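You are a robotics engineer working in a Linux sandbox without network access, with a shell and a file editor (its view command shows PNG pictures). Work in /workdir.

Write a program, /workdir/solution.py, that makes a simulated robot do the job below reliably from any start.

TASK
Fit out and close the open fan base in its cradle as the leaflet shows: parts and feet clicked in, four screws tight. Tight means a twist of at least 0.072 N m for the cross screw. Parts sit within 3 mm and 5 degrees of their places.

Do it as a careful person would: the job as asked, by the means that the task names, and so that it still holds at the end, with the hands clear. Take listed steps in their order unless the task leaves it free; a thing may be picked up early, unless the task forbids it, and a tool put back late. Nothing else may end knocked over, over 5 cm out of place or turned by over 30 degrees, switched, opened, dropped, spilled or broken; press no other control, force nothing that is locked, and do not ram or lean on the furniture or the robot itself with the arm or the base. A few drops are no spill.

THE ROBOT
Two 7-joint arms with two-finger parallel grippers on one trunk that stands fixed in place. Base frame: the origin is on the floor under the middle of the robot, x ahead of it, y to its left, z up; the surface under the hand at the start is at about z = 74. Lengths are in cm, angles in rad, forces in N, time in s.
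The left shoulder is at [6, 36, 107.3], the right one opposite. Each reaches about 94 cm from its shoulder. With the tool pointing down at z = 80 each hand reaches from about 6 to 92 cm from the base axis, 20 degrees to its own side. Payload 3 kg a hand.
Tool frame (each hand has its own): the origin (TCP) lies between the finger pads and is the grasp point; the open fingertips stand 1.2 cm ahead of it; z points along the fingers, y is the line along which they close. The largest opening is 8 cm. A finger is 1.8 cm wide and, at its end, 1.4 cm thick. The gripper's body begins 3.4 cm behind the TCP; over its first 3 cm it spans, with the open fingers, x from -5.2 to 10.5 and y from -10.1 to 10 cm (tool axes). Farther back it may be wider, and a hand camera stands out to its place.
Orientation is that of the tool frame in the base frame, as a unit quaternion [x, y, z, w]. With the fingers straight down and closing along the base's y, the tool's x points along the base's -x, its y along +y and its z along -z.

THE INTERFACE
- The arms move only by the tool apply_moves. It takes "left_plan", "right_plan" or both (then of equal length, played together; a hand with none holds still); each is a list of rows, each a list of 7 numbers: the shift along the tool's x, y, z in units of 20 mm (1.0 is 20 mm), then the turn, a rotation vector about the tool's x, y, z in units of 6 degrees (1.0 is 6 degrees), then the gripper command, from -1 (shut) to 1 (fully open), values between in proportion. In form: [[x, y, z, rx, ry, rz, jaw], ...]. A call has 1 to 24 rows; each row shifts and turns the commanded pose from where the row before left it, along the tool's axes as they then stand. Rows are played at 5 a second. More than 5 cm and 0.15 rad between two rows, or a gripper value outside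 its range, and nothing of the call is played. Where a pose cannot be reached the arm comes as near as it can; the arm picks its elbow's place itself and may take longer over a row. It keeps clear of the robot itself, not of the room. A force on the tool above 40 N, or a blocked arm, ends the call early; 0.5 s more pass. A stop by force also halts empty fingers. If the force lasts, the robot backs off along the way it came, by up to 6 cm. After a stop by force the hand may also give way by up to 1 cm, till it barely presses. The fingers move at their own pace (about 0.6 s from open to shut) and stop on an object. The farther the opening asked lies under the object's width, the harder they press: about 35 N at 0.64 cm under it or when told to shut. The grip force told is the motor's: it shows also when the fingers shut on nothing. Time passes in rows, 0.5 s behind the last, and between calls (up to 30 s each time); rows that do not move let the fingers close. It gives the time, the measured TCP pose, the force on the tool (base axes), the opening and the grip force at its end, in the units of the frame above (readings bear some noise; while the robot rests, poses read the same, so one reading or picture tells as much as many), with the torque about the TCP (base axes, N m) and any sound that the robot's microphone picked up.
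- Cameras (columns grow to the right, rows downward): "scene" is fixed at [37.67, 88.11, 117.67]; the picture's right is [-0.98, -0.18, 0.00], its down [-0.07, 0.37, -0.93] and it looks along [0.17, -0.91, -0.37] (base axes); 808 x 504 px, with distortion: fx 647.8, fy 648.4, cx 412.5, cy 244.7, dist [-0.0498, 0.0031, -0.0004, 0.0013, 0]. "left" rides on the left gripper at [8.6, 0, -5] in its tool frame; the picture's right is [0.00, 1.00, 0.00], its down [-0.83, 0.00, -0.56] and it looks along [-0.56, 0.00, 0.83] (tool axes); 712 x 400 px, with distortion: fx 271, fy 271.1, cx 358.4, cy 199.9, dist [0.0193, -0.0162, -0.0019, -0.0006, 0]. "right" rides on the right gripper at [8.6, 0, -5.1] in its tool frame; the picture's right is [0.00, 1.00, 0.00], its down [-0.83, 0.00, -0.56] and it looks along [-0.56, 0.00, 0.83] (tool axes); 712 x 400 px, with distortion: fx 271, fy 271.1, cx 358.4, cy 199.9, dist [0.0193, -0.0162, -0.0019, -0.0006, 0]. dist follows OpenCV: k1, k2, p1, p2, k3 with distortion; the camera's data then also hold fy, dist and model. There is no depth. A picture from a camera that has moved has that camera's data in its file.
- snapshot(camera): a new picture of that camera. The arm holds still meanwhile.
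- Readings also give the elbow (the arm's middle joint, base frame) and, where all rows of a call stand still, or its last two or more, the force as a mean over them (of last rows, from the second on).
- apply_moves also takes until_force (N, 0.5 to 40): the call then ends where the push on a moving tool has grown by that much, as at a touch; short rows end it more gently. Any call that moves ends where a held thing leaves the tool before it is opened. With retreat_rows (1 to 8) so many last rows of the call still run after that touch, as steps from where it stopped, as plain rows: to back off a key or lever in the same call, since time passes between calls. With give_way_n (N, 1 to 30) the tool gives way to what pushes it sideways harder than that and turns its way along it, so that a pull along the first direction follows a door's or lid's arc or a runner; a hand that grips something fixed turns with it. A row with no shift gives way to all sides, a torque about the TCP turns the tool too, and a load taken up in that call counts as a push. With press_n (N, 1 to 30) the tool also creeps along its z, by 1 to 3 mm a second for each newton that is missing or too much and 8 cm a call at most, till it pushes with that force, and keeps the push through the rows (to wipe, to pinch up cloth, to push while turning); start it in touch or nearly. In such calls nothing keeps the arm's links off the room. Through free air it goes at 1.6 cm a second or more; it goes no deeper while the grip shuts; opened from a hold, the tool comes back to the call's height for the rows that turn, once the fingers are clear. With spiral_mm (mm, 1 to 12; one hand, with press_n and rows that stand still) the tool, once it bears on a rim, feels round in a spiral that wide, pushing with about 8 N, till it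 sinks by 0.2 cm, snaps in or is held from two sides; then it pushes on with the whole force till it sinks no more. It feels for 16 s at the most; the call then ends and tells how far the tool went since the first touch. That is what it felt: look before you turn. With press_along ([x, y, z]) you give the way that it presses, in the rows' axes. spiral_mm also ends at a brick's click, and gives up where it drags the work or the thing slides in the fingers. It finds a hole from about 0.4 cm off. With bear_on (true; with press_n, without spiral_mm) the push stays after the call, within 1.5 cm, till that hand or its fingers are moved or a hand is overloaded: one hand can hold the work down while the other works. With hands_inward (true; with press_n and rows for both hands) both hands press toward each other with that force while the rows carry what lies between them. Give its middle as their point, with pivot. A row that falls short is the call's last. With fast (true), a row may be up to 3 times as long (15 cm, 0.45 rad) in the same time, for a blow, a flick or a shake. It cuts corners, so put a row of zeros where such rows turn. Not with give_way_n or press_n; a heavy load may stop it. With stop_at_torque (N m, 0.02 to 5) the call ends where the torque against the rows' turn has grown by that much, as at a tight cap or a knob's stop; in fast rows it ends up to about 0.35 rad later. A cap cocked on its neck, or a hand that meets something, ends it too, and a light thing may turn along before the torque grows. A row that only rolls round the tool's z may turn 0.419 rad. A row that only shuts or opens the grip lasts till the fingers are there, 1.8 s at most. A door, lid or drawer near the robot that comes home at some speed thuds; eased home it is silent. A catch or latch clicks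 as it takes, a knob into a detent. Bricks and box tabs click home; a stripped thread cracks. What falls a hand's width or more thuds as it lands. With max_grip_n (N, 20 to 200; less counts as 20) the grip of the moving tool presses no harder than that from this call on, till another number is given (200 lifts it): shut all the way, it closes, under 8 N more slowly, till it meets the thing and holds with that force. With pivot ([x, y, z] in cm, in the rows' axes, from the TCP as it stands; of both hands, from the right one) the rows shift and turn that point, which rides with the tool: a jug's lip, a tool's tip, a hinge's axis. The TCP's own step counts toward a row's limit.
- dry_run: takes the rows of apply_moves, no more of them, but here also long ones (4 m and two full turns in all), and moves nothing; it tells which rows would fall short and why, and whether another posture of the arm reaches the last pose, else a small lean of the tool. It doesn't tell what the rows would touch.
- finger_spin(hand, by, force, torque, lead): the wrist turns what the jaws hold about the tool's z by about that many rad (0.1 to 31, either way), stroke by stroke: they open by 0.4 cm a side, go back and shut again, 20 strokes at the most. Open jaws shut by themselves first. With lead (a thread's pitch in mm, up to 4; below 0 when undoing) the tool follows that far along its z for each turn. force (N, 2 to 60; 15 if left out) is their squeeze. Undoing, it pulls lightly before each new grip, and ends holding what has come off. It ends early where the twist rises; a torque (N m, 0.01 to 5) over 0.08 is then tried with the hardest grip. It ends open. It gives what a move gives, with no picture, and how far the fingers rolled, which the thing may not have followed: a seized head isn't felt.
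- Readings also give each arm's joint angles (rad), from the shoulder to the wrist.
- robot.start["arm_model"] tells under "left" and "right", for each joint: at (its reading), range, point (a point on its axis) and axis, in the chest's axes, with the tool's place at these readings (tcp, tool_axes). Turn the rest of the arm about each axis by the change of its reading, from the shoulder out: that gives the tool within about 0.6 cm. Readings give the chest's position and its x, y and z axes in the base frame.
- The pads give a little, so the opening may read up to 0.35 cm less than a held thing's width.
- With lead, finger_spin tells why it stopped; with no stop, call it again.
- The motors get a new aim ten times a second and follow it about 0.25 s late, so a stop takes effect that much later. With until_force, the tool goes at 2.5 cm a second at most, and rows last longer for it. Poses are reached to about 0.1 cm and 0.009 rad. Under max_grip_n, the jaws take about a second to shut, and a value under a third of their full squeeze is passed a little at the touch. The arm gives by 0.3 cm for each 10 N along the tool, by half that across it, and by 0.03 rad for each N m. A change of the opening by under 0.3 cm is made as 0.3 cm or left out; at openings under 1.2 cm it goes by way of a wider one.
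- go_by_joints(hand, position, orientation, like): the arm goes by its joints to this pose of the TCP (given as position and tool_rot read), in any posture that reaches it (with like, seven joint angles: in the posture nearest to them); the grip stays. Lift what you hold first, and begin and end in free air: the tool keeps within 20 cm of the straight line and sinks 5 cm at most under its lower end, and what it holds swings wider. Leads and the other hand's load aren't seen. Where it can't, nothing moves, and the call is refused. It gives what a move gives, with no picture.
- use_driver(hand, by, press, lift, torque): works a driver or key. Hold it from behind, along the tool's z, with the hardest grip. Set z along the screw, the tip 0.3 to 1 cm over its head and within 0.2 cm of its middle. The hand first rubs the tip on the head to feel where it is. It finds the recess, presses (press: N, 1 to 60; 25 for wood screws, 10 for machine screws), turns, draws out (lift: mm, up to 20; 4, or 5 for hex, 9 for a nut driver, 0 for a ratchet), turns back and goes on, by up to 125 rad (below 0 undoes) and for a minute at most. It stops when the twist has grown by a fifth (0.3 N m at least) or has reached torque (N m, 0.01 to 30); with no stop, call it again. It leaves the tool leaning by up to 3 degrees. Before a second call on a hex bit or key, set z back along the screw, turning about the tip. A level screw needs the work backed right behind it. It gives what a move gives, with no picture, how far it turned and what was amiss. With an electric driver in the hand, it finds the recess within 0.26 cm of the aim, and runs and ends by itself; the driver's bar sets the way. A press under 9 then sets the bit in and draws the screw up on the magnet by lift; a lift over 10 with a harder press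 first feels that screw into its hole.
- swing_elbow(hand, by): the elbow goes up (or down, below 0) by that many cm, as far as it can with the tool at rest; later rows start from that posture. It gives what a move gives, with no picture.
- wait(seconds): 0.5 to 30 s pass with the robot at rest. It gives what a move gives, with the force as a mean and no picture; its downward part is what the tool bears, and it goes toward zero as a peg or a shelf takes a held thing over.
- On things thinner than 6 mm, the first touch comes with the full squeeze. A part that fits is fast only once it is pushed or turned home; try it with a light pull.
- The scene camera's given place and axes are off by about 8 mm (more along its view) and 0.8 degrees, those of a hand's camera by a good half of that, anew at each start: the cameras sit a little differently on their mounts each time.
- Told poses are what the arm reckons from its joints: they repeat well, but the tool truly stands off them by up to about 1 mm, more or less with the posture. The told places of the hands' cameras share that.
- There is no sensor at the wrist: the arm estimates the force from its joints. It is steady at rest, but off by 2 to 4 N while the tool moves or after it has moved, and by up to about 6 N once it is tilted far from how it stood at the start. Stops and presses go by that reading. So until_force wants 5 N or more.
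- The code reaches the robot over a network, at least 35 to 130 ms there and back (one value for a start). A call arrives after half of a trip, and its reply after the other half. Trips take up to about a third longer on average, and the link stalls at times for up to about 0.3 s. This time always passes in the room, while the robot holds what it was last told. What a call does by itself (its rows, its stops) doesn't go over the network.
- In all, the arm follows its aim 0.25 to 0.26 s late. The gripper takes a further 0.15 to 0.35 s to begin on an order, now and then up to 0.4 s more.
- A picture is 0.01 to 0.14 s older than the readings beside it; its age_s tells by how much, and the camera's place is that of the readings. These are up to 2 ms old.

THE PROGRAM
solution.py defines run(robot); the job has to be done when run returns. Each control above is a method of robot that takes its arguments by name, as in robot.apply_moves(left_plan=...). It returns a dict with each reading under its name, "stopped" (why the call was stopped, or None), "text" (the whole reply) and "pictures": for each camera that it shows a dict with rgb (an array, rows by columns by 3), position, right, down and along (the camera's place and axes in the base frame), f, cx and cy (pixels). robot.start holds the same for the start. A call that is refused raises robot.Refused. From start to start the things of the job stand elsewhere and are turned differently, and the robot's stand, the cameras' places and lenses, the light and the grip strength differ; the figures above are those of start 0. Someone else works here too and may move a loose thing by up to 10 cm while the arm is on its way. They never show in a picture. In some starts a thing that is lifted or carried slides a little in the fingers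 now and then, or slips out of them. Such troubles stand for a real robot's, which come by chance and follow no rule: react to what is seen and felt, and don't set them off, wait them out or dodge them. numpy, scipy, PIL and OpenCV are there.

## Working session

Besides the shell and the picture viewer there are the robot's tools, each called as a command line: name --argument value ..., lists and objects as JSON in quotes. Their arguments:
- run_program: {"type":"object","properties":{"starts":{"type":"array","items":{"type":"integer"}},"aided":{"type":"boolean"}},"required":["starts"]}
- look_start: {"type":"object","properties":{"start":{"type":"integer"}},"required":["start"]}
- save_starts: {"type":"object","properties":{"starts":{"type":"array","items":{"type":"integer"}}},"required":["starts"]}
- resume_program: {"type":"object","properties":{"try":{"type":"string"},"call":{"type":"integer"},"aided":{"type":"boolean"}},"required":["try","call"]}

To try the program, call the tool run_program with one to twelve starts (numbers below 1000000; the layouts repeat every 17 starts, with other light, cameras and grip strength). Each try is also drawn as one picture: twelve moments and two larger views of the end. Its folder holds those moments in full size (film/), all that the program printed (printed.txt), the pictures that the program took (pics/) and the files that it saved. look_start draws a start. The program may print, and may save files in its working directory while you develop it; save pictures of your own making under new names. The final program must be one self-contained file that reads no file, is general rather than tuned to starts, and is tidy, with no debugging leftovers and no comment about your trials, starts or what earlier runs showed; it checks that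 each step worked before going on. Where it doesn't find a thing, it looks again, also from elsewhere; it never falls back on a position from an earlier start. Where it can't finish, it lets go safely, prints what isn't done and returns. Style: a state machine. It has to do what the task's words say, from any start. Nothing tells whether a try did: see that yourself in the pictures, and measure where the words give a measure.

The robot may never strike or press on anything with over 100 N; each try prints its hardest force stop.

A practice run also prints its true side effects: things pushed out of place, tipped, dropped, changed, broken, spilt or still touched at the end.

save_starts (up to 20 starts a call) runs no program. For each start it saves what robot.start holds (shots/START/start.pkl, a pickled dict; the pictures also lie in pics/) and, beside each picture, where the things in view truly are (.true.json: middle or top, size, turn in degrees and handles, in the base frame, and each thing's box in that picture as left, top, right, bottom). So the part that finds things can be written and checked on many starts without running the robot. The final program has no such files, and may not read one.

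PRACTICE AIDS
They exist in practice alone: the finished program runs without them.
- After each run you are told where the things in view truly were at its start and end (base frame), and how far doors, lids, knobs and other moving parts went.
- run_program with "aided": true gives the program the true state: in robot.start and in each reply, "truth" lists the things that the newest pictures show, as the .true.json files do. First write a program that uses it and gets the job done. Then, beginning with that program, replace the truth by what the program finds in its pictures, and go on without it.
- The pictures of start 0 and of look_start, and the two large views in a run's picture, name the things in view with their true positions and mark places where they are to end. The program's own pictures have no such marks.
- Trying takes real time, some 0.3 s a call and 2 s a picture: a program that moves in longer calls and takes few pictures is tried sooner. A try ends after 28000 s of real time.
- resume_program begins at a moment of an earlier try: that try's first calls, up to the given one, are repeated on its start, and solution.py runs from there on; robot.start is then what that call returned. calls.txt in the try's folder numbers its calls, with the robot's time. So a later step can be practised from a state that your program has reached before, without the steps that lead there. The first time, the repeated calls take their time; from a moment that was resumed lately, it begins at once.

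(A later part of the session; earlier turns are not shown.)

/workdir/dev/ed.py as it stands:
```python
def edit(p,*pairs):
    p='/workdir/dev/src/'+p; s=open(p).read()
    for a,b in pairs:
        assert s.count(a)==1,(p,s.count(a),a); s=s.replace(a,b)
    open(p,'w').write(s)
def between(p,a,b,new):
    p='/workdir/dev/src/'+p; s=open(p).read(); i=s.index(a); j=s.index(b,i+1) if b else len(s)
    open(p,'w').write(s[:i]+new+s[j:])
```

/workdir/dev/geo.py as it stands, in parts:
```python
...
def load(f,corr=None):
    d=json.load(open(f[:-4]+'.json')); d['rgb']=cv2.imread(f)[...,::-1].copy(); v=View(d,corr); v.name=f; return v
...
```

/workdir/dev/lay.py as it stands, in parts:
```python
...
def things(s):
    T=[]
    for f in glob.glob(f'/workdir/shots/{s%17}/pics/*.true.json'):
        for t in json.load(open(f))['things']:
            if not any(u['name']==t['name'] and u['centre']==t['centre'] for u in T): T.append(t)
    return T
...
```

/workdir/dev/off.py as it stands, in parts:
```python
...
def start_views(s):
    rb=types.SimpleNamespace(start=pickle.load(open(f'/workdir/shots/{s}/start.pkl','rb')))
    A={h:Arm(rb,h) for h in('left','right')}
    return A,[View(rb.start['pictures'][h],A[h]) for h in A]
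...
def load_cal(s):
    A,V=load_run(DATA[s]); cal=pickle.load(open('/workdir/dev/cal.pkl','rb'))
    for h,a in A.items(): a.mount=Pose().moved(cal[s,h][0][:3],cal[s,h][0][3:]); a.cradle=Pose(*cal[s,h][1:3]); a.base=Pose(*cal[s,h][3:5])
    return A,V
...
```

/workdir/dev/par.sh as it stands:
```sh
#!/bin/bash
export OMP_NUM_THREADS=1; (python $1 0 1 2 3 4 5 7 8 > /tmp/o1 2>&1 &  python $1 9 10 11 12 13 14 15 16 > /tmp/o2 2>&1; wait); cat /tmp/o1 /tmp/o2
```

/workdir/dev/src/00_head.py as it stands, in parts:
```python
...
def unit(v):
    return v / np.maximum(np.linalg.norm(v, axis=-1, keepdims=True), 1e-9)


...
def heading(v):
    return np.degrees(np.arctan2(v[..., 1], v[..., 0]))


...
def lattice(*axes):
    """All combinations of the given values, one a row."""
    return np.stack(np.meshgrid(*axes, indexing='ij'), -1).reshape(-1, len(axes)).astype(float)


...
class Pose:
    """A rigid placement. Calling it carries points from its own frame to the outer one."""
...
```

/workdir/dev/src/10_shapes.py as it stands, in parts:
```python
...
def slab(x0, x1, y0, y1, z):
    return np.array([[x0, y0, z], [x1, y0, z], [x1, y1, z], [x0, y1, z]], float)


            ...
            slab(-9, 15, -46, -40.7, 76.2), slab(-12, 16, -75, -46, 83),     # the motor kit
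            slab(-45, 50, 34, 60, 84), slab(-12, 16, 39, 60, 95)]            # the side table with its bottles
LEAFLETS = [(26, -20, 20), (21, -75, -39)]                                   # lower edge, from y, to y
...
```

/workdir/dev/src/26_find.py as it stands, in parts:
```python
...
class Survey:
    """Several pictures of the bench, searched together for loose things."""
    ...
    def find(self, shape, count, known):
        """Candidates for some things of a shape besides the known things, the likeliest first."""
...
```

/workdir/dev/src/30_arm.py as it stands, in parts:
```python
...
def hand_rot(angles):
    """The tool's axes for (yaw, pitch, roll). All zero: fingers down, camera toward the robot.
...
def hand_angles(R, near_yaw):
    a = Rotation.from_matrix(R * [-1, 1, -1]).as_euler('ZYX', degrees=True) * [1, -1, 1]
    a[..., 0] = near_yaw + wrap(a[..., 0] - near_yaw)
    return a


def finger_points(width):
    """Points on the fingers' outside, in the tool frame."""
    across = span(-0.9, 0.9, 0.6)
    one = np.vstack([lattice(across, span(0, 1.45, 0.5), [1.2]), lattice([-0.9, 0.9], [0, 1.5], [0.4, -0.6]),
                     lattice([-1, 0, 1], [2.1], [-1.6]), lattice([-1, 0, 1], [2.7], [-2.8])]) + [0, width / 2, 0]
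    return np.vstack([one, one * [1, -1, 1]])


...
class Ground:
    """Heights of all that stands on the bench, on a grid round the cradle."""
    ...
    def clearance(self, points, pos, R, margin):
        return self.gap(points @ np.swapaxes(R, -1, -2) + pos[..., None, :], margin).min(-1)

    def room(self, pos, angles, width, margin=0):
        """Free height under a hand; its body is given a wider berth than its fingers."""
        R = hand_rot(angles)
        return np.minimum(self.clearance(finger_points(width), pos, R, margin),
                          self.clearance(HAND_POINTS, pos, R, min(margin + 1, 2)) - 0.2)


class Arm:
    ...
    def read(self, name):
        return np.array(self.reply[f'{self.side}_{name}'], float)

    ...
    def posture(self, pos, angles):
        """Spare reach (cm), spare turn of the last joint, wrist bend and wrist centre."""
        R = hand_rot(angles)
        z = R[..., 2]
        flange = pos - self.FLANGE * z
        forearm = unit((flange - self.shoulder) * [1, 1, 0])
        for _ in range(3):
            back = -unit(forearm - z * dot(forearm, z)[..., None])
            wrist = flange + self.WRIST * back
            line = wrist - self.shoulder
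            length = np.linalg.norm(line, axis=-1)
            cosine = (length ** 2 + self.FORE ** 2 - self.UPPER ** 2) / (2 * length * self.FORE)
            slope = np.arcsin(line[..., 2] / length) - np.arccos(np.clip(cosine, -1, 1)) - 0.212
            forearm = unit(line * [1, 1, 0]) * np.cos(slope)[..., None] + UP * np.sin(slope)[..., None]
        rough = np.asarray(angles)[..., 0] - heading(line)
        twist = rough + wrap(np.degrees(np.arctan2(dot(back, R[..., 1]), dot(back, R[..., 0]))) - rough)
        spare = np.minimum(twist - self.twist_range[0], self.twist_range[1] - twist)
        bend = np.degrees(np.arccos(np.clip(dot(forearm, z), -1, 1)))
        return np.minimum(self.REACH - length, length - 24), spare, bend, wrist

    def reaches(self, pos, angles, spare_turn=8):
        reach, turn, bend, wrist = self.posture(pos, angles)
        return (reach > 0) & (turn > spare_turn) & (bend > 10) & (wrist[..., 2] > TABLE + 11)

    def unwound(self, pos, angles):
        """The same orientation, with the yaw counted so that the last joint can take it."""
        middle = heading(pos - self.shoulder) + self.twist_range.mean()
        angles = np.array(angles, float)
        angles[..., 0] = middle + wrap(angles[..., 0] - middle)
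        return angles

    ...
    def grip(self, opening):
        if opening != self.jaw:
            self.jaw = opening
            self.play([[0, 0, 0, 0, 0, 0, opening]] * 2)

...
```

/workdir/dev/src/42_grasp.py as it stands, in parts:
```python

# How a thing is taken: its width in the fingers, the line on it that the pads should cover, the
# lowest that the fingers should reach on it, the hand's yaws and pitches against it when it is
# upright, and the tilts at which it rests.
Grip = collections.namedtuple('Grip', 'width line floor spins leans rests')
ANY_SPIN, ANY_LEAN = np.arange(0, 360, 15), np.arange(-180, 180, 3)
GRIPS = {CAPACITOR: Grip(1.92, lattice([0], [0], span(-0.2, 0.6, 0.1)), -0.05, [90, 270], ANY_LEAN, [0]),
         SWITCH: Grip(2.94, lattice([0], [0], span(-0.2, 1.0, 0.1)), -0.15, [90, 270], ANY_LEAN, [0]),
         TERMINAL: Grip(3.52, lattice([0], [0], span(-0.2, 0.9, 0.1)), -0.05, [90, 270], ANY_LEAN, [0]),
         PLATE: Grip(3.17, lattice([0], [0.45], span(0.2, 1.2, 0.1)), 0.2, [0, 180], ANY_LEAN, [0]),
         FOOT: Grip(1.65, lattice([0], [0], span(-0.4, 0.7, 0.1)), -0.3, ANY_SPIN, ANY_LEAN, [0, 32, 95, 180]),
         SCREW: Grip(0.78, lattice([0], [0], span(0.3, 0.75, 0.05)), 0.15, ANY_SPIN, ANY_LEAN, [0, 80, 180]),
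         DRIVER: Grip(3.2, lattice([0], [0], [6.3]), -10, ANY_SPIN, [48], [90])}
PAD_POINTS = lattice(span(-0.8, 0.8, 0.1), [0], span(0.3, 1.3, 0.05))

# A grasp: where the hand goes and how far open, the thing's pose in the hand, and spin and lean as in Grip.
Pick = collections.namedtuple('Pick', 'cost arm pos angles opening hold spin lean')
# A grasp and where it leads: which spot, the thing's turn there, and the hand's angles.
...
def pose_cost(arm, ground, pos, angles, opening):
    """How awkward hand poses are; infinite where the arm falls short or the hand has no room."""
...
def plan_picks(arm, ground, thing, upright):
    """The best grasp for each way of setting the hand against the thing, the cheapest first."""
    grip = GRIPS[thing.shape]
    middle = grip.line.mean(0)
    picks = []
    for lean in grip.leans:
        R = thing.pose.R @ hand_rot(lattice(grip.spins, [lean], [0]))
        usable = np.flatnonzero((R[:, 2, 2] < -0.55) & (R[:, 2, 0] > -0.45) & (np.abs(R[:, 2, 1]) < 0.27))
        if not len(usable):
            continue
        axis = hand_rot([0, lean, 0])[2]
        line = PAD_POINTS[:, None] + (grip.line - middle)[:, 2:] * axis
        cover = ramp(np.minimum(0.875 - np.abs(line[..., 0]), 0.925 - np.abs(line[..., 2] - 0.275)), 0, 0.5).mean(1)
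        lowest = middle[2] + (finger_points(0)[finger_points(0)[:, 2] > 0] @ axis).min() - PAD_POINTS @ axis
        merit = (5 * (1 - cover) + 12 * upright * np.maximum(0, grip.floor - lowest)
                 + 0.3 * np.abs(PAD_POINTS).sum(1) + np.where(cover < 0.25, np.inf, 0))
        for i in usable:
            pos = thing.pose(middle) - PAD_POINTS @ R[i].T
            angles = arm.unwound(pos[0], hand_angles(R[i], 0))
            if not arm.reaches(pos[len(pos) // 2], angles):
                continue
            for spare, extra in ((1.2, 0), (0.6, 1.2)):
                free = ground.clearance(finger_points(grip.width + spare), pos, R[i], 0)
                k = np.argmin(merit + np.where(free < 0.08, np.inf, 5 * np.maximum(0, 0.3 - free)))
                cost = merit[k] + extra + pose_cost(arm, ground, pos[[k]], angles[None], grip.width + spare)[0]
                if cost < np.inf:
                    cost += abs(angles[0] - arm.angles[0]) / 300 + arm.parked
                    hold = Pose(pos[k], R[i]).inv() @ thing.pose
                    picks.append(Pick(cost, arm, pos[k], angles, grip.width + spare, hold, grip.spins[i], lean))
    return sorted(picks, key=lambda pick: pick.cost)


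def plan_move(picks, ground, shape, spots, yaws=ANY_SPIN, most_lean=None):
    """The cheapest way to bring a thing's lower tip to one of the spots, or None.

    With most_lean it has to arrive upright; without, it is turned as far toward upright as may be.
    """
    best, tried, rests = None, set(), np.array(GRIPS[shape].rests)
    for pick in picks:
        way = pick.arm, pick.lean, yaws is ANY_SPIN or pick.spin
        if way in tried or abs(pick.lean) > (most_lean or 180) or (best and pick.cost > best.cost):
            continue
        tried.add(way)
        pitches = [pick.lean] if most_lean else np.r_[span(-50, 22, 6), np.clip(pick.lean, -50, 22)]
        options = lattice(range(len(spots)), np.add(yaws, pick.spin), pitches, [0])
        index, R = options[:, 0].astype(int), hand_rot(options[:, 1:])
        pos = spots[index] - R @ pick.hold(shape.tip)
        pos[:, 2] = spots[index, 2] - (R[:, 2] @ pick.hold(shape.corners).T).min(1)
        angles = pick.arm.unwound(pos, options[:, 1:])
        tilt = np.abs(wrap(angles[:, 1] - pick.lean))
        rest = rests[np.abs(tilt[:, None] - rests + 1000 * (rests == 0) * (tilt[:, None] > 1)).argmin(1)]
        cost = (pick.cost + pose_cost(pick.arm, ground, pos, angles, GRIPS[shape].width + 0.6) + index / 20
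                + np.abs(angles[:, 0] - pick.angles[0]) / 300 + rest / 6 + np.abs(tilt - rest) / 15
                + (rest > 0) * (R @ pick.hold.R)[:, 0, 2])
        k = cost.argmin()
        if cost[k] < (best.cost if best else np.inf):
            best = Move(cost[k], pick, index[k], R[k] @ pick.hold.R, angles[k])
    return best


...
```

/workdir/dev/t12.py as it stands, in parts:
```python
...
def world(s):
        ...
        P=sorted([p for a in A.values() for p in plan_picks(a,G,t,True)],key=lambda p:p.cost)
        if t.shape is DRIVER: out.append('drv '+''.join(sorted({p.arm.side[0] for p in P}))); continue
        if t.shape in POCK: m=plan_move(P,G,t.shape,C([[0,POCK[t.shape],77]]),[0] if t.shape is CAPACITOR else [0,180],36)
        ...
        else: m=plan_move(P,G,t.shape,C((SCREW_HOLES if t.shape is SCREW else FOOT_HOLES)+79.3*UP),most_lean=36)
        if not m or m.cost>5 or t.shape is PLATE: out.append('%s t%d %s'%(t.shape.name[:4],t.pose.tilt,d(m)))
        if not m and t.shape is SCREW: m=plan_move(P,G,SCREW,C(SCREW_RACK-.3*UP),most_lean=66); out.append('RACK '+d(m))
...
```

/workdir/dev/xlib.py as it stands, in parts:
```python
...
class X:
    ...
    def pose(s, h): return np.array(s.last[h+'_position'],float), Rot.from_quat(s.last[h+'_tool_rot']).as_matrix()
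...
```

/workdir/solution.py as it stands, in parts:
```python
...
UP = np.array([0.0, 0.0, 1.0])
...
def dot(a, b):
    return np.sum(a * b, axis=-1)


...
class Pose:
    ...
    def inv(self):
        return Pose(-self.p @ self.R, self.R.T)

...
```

View /tmp/a.png

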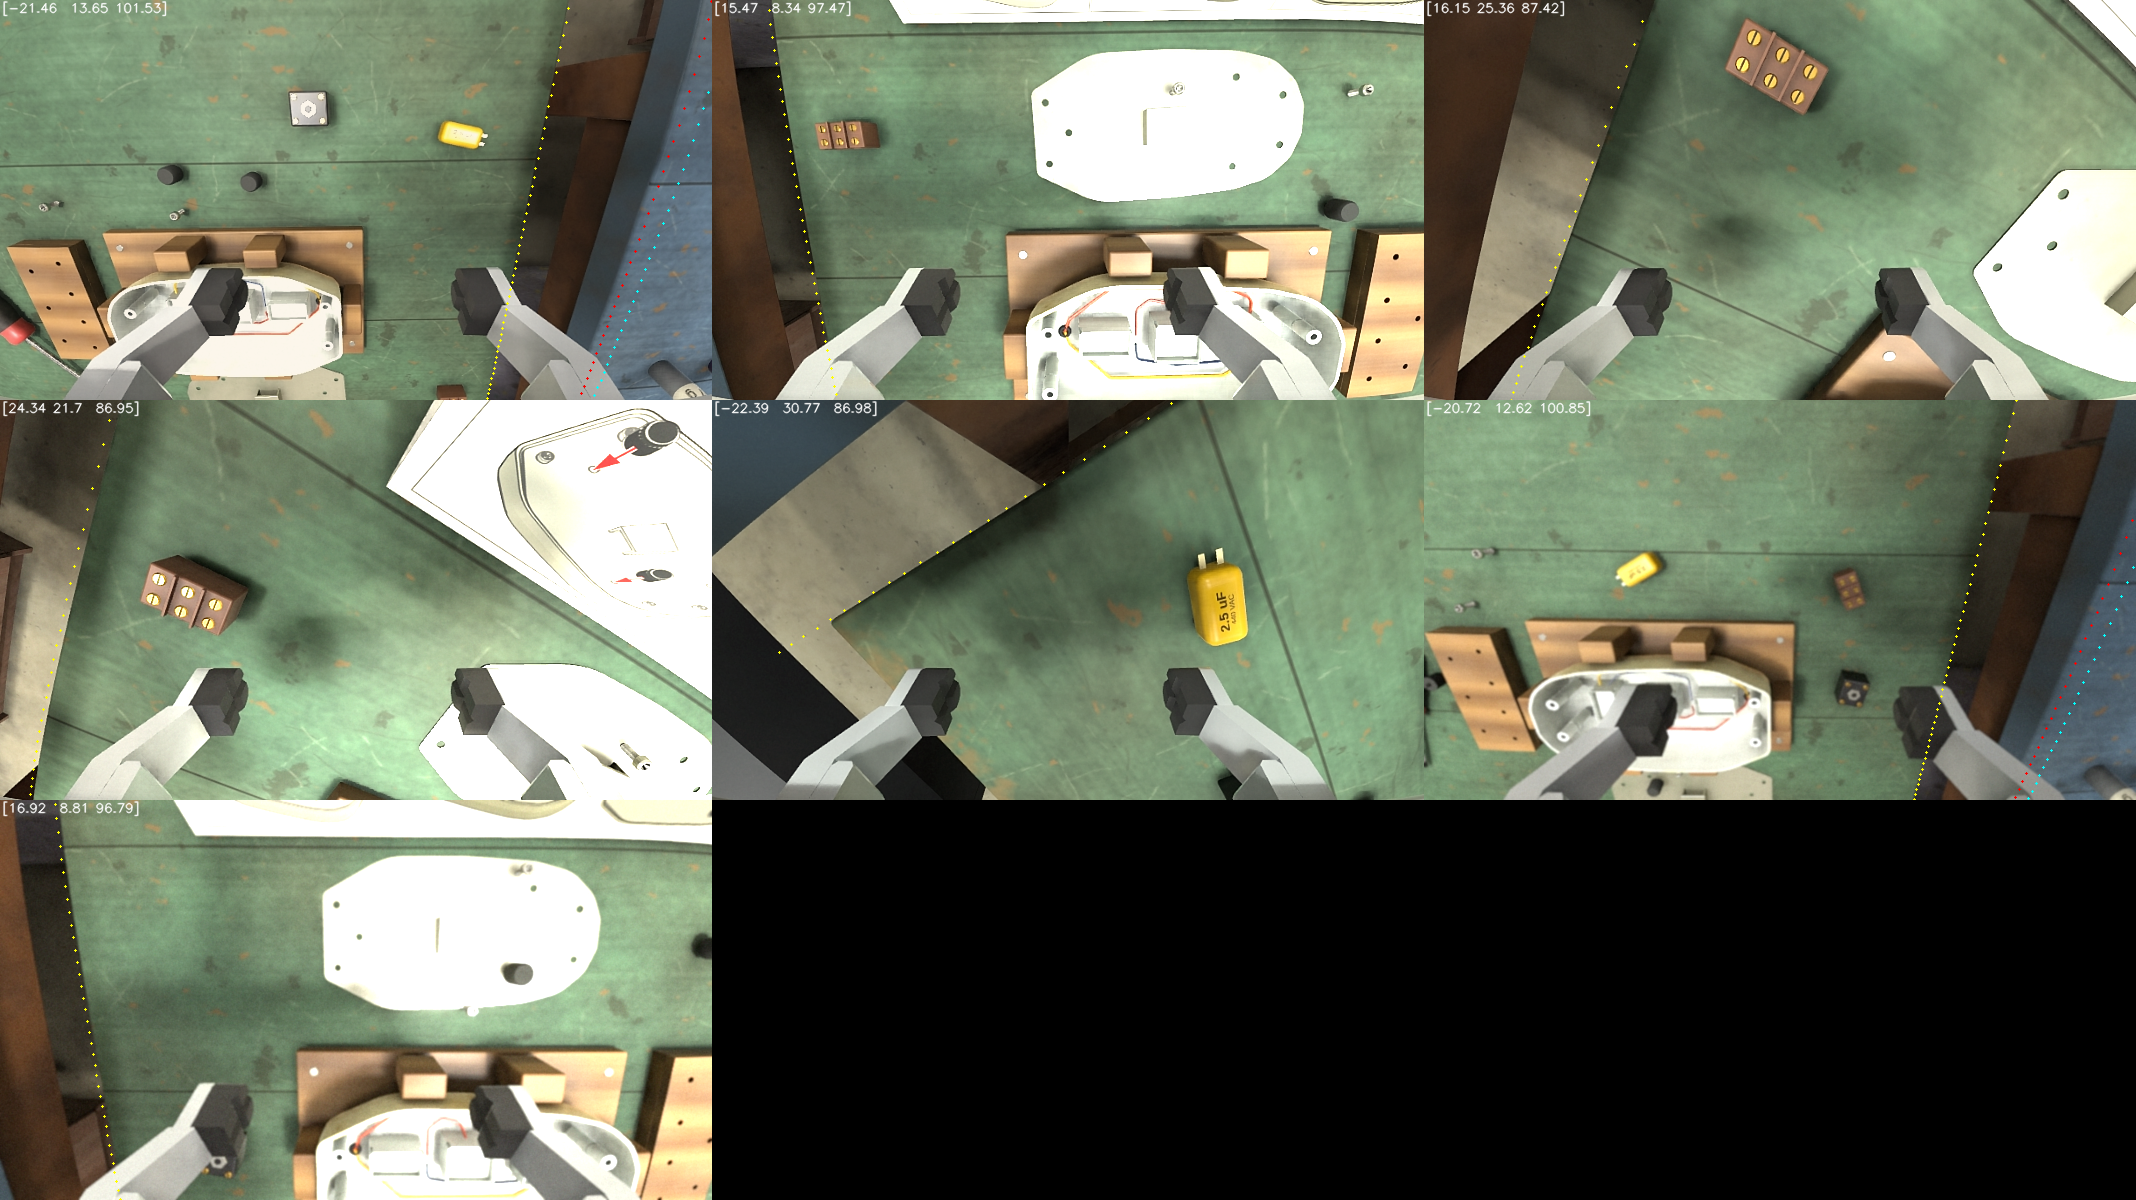

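```bash
cd /workdir/dev && cat > t14.py <<'EOF'
from t12 import *
for s in range(17):
    A,_=start_views(s)
    if s==6:
        b=[t for t in things(s) if 'driver' in t['name']][0]; print(b['centre'],b['yaw']); continue
    A,C,K=world(s); t=[k for k in K if k.shape is DRIVER]
    if not t:
        A,V=load_cal(s); t=Survey([v for v in V if v.tag=='tour'],C,False).find(DRIVER,1,[])
    t=t[0]; th=heading(-t.pose.R[:,2]); G=Ground(C); o=''
    for a in A.values():
        ang=np.array([th+180,-42,0]); pos=t.pose([0,0,6.3])-.3*hand_rot(ang)[:,2]; ang=a.unwound(pos,ang)
        r,tu,be,w=a.posture(pos,ang); o+=' | %s reach %.0f turn %.0f bend %.0f wz %.0f'%(a.side,r,tu,be,w[2])
    print(s,C.inv()(t.pose.p),'%.0f %.0f'%(th,t.pose.tilt),o,'room %.2f'%G.room(pos,ang,4.4))
EOF
python t14.py
```

```text
0 [ -2.42 -34.02  75.45] -20 88  | left reach 12 turn 130 bend 21 wz 92 | right reach 16 turn 144 bend 33 wz 97 room 0.36
1 [  2.04 -30.65  75.47] 12 88  | left reach -9 turn 125 bend 64 wz 92 | right reach 18 turn -136 bend 27 wz 97 room 0.37
2 [  8.26 -32.56  75.4 ] 6 88  | left reach -15 turn 116 bend 56 wz 91 | right reach 18 turn -122 bend 15 wz 96 room 0.39
3 [  6.67 -30.6   75.3 ] 30 87  | left reach -9 turn 134 bend 73 wz 93 | right reach 22 turn -120 bend 26 wz 96 room -3.56
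4 [ 13.93 -30.84  75.51] -12 89  | left reach -2 turn 95 bend 36 wz 89 | right reach 19 turn 160 bend 18 wz 96 room 0.39
5 [  6.46 -33.04  75.38] -25 88  | left reach -5 turn 88 bend 32 wz 88 | right reach 22 turn 144 bend 24 wz 97 room 0.36
[74.5, -36.6, 75.5] 6.0
7 [ 11.57 -30.13  75.42] -0 89  | left reach -2 turn 109 bend 46 wz 90 | right reach 19 turn 133 bend 15 wz 97 room 0.30
8 [  4.84 -29.66  75.38] 30 87  | left reach -13 turn 133 bend 73 wz 93 | right reach 23 turn -111 bend 25 wz 96 room -3.50
9 [  2.52 -33.18  75.53] -1 90  | left reach -6 turn 112 bend 50 wz 91 | right reach 23 turn -150 bend 19 wz 97 room 0.30
10 [  4.64 -27.88  75.49] -2 89  | left reach 3 turn 126 bend 37 wz 92 | right reach 21 turn 132 bend 23 wz 97 room -1.43
11 [  3.64 -33.39  75.46] -22 88  | left reach 8 turn 95 bend 16 wz 89 | right reach 23 turn 163 bend 28 wz 95 room 0.38
12 [ -0.35 -33.57  75.43] -12 89  | left reach -0 turn 110 bend 40 wz 90 | right reach 16 turn 127 bend 28 wz 97 room 0.28
13 [ 12.17 -26.53  75.45] 25 89  | left reach -6 turn 128 bend 66 wz 92 | right reach 20 turn -116 bend 18 wz 96 room 0.32
14 [  2.57 -32.37  75.39] -22 88  | left reach 5 turn 106 bend 21 wz 90 | right reach 19 turn 145 bend 29 wz 97 room 0.35
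15 [  2.83 -30.71  75.45] -12 89  | left reach 0 turn 110 bend 35 wz 90 | right reach 19 turn 133 bend 25 wz 97 room 0.33
16 [  4.99 -31.71  75.37] -20 89  | left reach 4 turn 105 bend 21 wz 90 | right reach 21 turn 147 bend 27 wz 96 room -0.54
```

```bash
cd /workdir/dev && python - <<'EOF'
from ed import *
edit('10_shapes.py',("slab(-45, 50, 34, 60, 84)","slab(-45, 50, 34.5, 60, 84)"))
edit('30_arm.py',('''        return np.minimum(self.REACH - length, length - 24), spare, bend, wrist
''','''        downward = dot(unit(np.cross(forearm, z)), unit(np.cross(UP, forearm))) > -0.45
        return np.minimum(self.REACH - length, length - 24), spare, np.where(downward, bend, -bend), wrist
'''))
edit('42_grasp.py',("Grip(1.92,","Grip((1.92, 3.72),"),("Grip(2.94,","Grip((2.94, 3.33),"),("Grip(3.52,","Grip((3.52, 1.93),"),("Grip(3.17,","Grip((2.8, 3.17),"),("Grip(1.65,","Grip((1.65, 1.65),"),("Grip(0.78,","Grip((0.78, 0.78),"),
("-0.05, [90, 270], ANY_LEAN, [0]),\n         SWITCH","0.05, SQUARE, ANY_LEAN, [0]),\n         SWITCH"),("-0.15, [90, 270]","-0.15, SQUARE"),("-0.05, [90, 270]","-0.05, SQUARE"),
("Grip(3.2, lattice([0], [0], [6.3]), -10, ANY_SPIN, [48], [90])","Grip((3.2, 3.2), lattice([0], [0], [6.3]), -10, ANY_SPIN, ANY_LEAN, [90])"),
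("ANY_SPIN, ANY_LEAN = np.arange(0, 360, 15), np.arange(-180, 180, 3)","ANY_SPIN, SQUARE, ANY_LEAN = np.arange(0, 360, 15), np.arange(0, 360, 90), np.arange(-180, 180, 3)"),
("'width line floor","'widths line floor"),("'cost arm pos angles opening hold","'cost arm pos angles width opening hold"))
between('42_grasp.py',"        for i in usable:","    return sorted(picks",'''        pads, merit = PAD_POINTS[merit < np.inf], merit[merit < np.inf]
        for i in usable:
            pos = thing.pose(middle) - pads @ R[i].T
            angles = arm.unwound(pos[0], hand_angles(R[i], 0))
            if not arm.reaches(pos[len(pos) // 2], angles):
                continue
            width = grip.widths[int(grip.spins[i] % 180 == 0)]
            for spare, extra in ((1.2, 0), (0.6, 1.2)):
                fingers = finger_points(width + spare)
                free = ground.clearance(fingers[np.abs(fingers[:, 0]) > 0.8], pos, R[i], 0)
                k = np.argmin(merit + np.where(free < 0.08, np.inf, 5 * np.maximum(0, 0.3 - free)))
                cost = merit[k] + extra + pose_cost(arm, ground, pos[[k]], angles[None], width + spare)[0]
                if cost < np.inf:
                    cost += abs(angles[0] - arm.angles[0]) / 300 + arm.parked
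                    hold = Pose(pos[k], R[i]).inv() @ thing.pose
                    picks.append(Pick(cost, arm, pos[k], angles, width, width + spare, hold, grip.spins[i], lean))
''')
edit('42_grasp.py',("GRIPS[shape].width + 0.6","pick.width + 0.6"))
s=open('src/42_grasp.py').read()
s=s.replace(", ANY_LEAN, [",", [").replace("grip.leans","range(-180, 180, 3)").replace("spins leans rests","spins rests").replace("ANY_SPIN, SQUARE, ANY_LEAN = np.arange(0, 360, 15), np.arange(0, 360, 90), np.arange(-180, 180, 3)","ANY_SPIN, SQUARE = np.arange(0, 360, 15), np.arange(0, 360, 90)")
s=s.replace('''# How a thing is taken: its width in the fingers, the line on it that the pads should cover, the
# lowest that the fingers should reach on it, the hand's yaws and pitches against it when it is
# upright, and the tilts at which it rests.''','''# How a thing is taken: its widths in the fingers along its x and y, the line on it that the pads
# should cover, the lowest that the fingers should reach on it, the hand's yaws against it, and the
# tilts at which it rests.''').replace("# A grasp: where the hand goes and how far open, the thing's pose in the hand, and spin and lean as in Grip.","# A grasp. Hold is the thing's pose in the hand; spin and lean are the hand's yaw and pitch against the thing.")
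open('src/42_grasp.py','w').write(s)
s=open('t12.py').read()
s=s.replace("out.append('drv '+''.join(sorted({p.arm.side[0] for p in P})))","out.append('drv '+' '.join('%s%s'%(a.side[0],sorted({p.lean for p in P if p.arm is a},key=abs)[:1]) for a in A.values()))").replace("m.cost>5 or t.shape is PLATE","m.cost>6")
open('t12.py','w').write(s)
EOF
./par.sh t12.py; python -c "
from off import *
st=pickle.load(open('/workdir/shots/0/start.pkl','rb')); print(np.degrees(st['arm_model']['left']['range']).round().tolist())"
```

```text
0 drv l[36] r[42] 21s
1 foot t174 NONE | FREE r24.0 l153 p[  0 -22   1]->[135  16] | foot t90 NONE | FREE l10.5 l-84 p[2 6 0]->[  0 -38] | drv l[] r[-78] 25s
2  18s
3 foot t90 NONE | FREE l12.5 l-99 p[-89  -8   1]->[-15 -44] | foot t91 NONE | FREE r10.0 l-87 p[183   4   0]->[ 15 -38] | drv l[] r[-81] 24s
4 scre t80 NONE | RACK NONE | FREE r20.3 l-75 p[85  6  0]->[15 -2] | scre t0 l6.0 l3 p[61  3  0]->[60  3] | foot t140 NONE | FREE l24.0 l123 p[-98 -17   0]->[-165    4] | foot t179 NONE | FREE l23.5 l177 p[16 -4  0]->[ 15 -50] | drv l[] r[63] 29s
5 swit t0 NONE | FREE l7.9 l-39 p[-148  -39    0]->[-75  -2] | drv l[] r[66] 24s
7 capa t0 l7.6 l-30 p[-61 -30   0]->[-90 -30] | drv l[] r[63] 26s
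8 capa t0 l6.4 l-9 p[78 -9  0]->[-90  -9] | scre t0 r6.8 l-21 p[195 -21   0]->[165 -21] | drv l[] r[-75] 23s
9 scre t82 NONE | RACK NONE | FREE r19.5 l-78 p[189   5   0]->[15 -2] | foot t97 NONE | FREE r11.3 l-93 p[91  5  0]->[ 15 -32] | drv l[] r[-69] 17s
10 drv l[36] r[-75] 23s
11 scre t0 l6.9 l-27 p[-194  -27    0]->[-165  -27] | foot t179 NONE | FREE r24.7 l-180 p[73  0  0]->[ 15 -50] | drv l[36] r[48] 24s
12 drv l[39] r[-66] 22s
13 drv l[] r[-63] 20s
14 drv l[36] r[-66] 21s
15 drv l[36] r[-66] 22s
16 scre t0 r6.6 l0 p[92  0  0]->[90  0] | drv l[39] r[-66] 30s
[[-164.0, 164.0], [-99.0, 99.0], [-164.0, 164.0], [6.0, 174.0], [-164.0, 164.0], [-33.0, 179.0], [-209.0, 119.0]]
```

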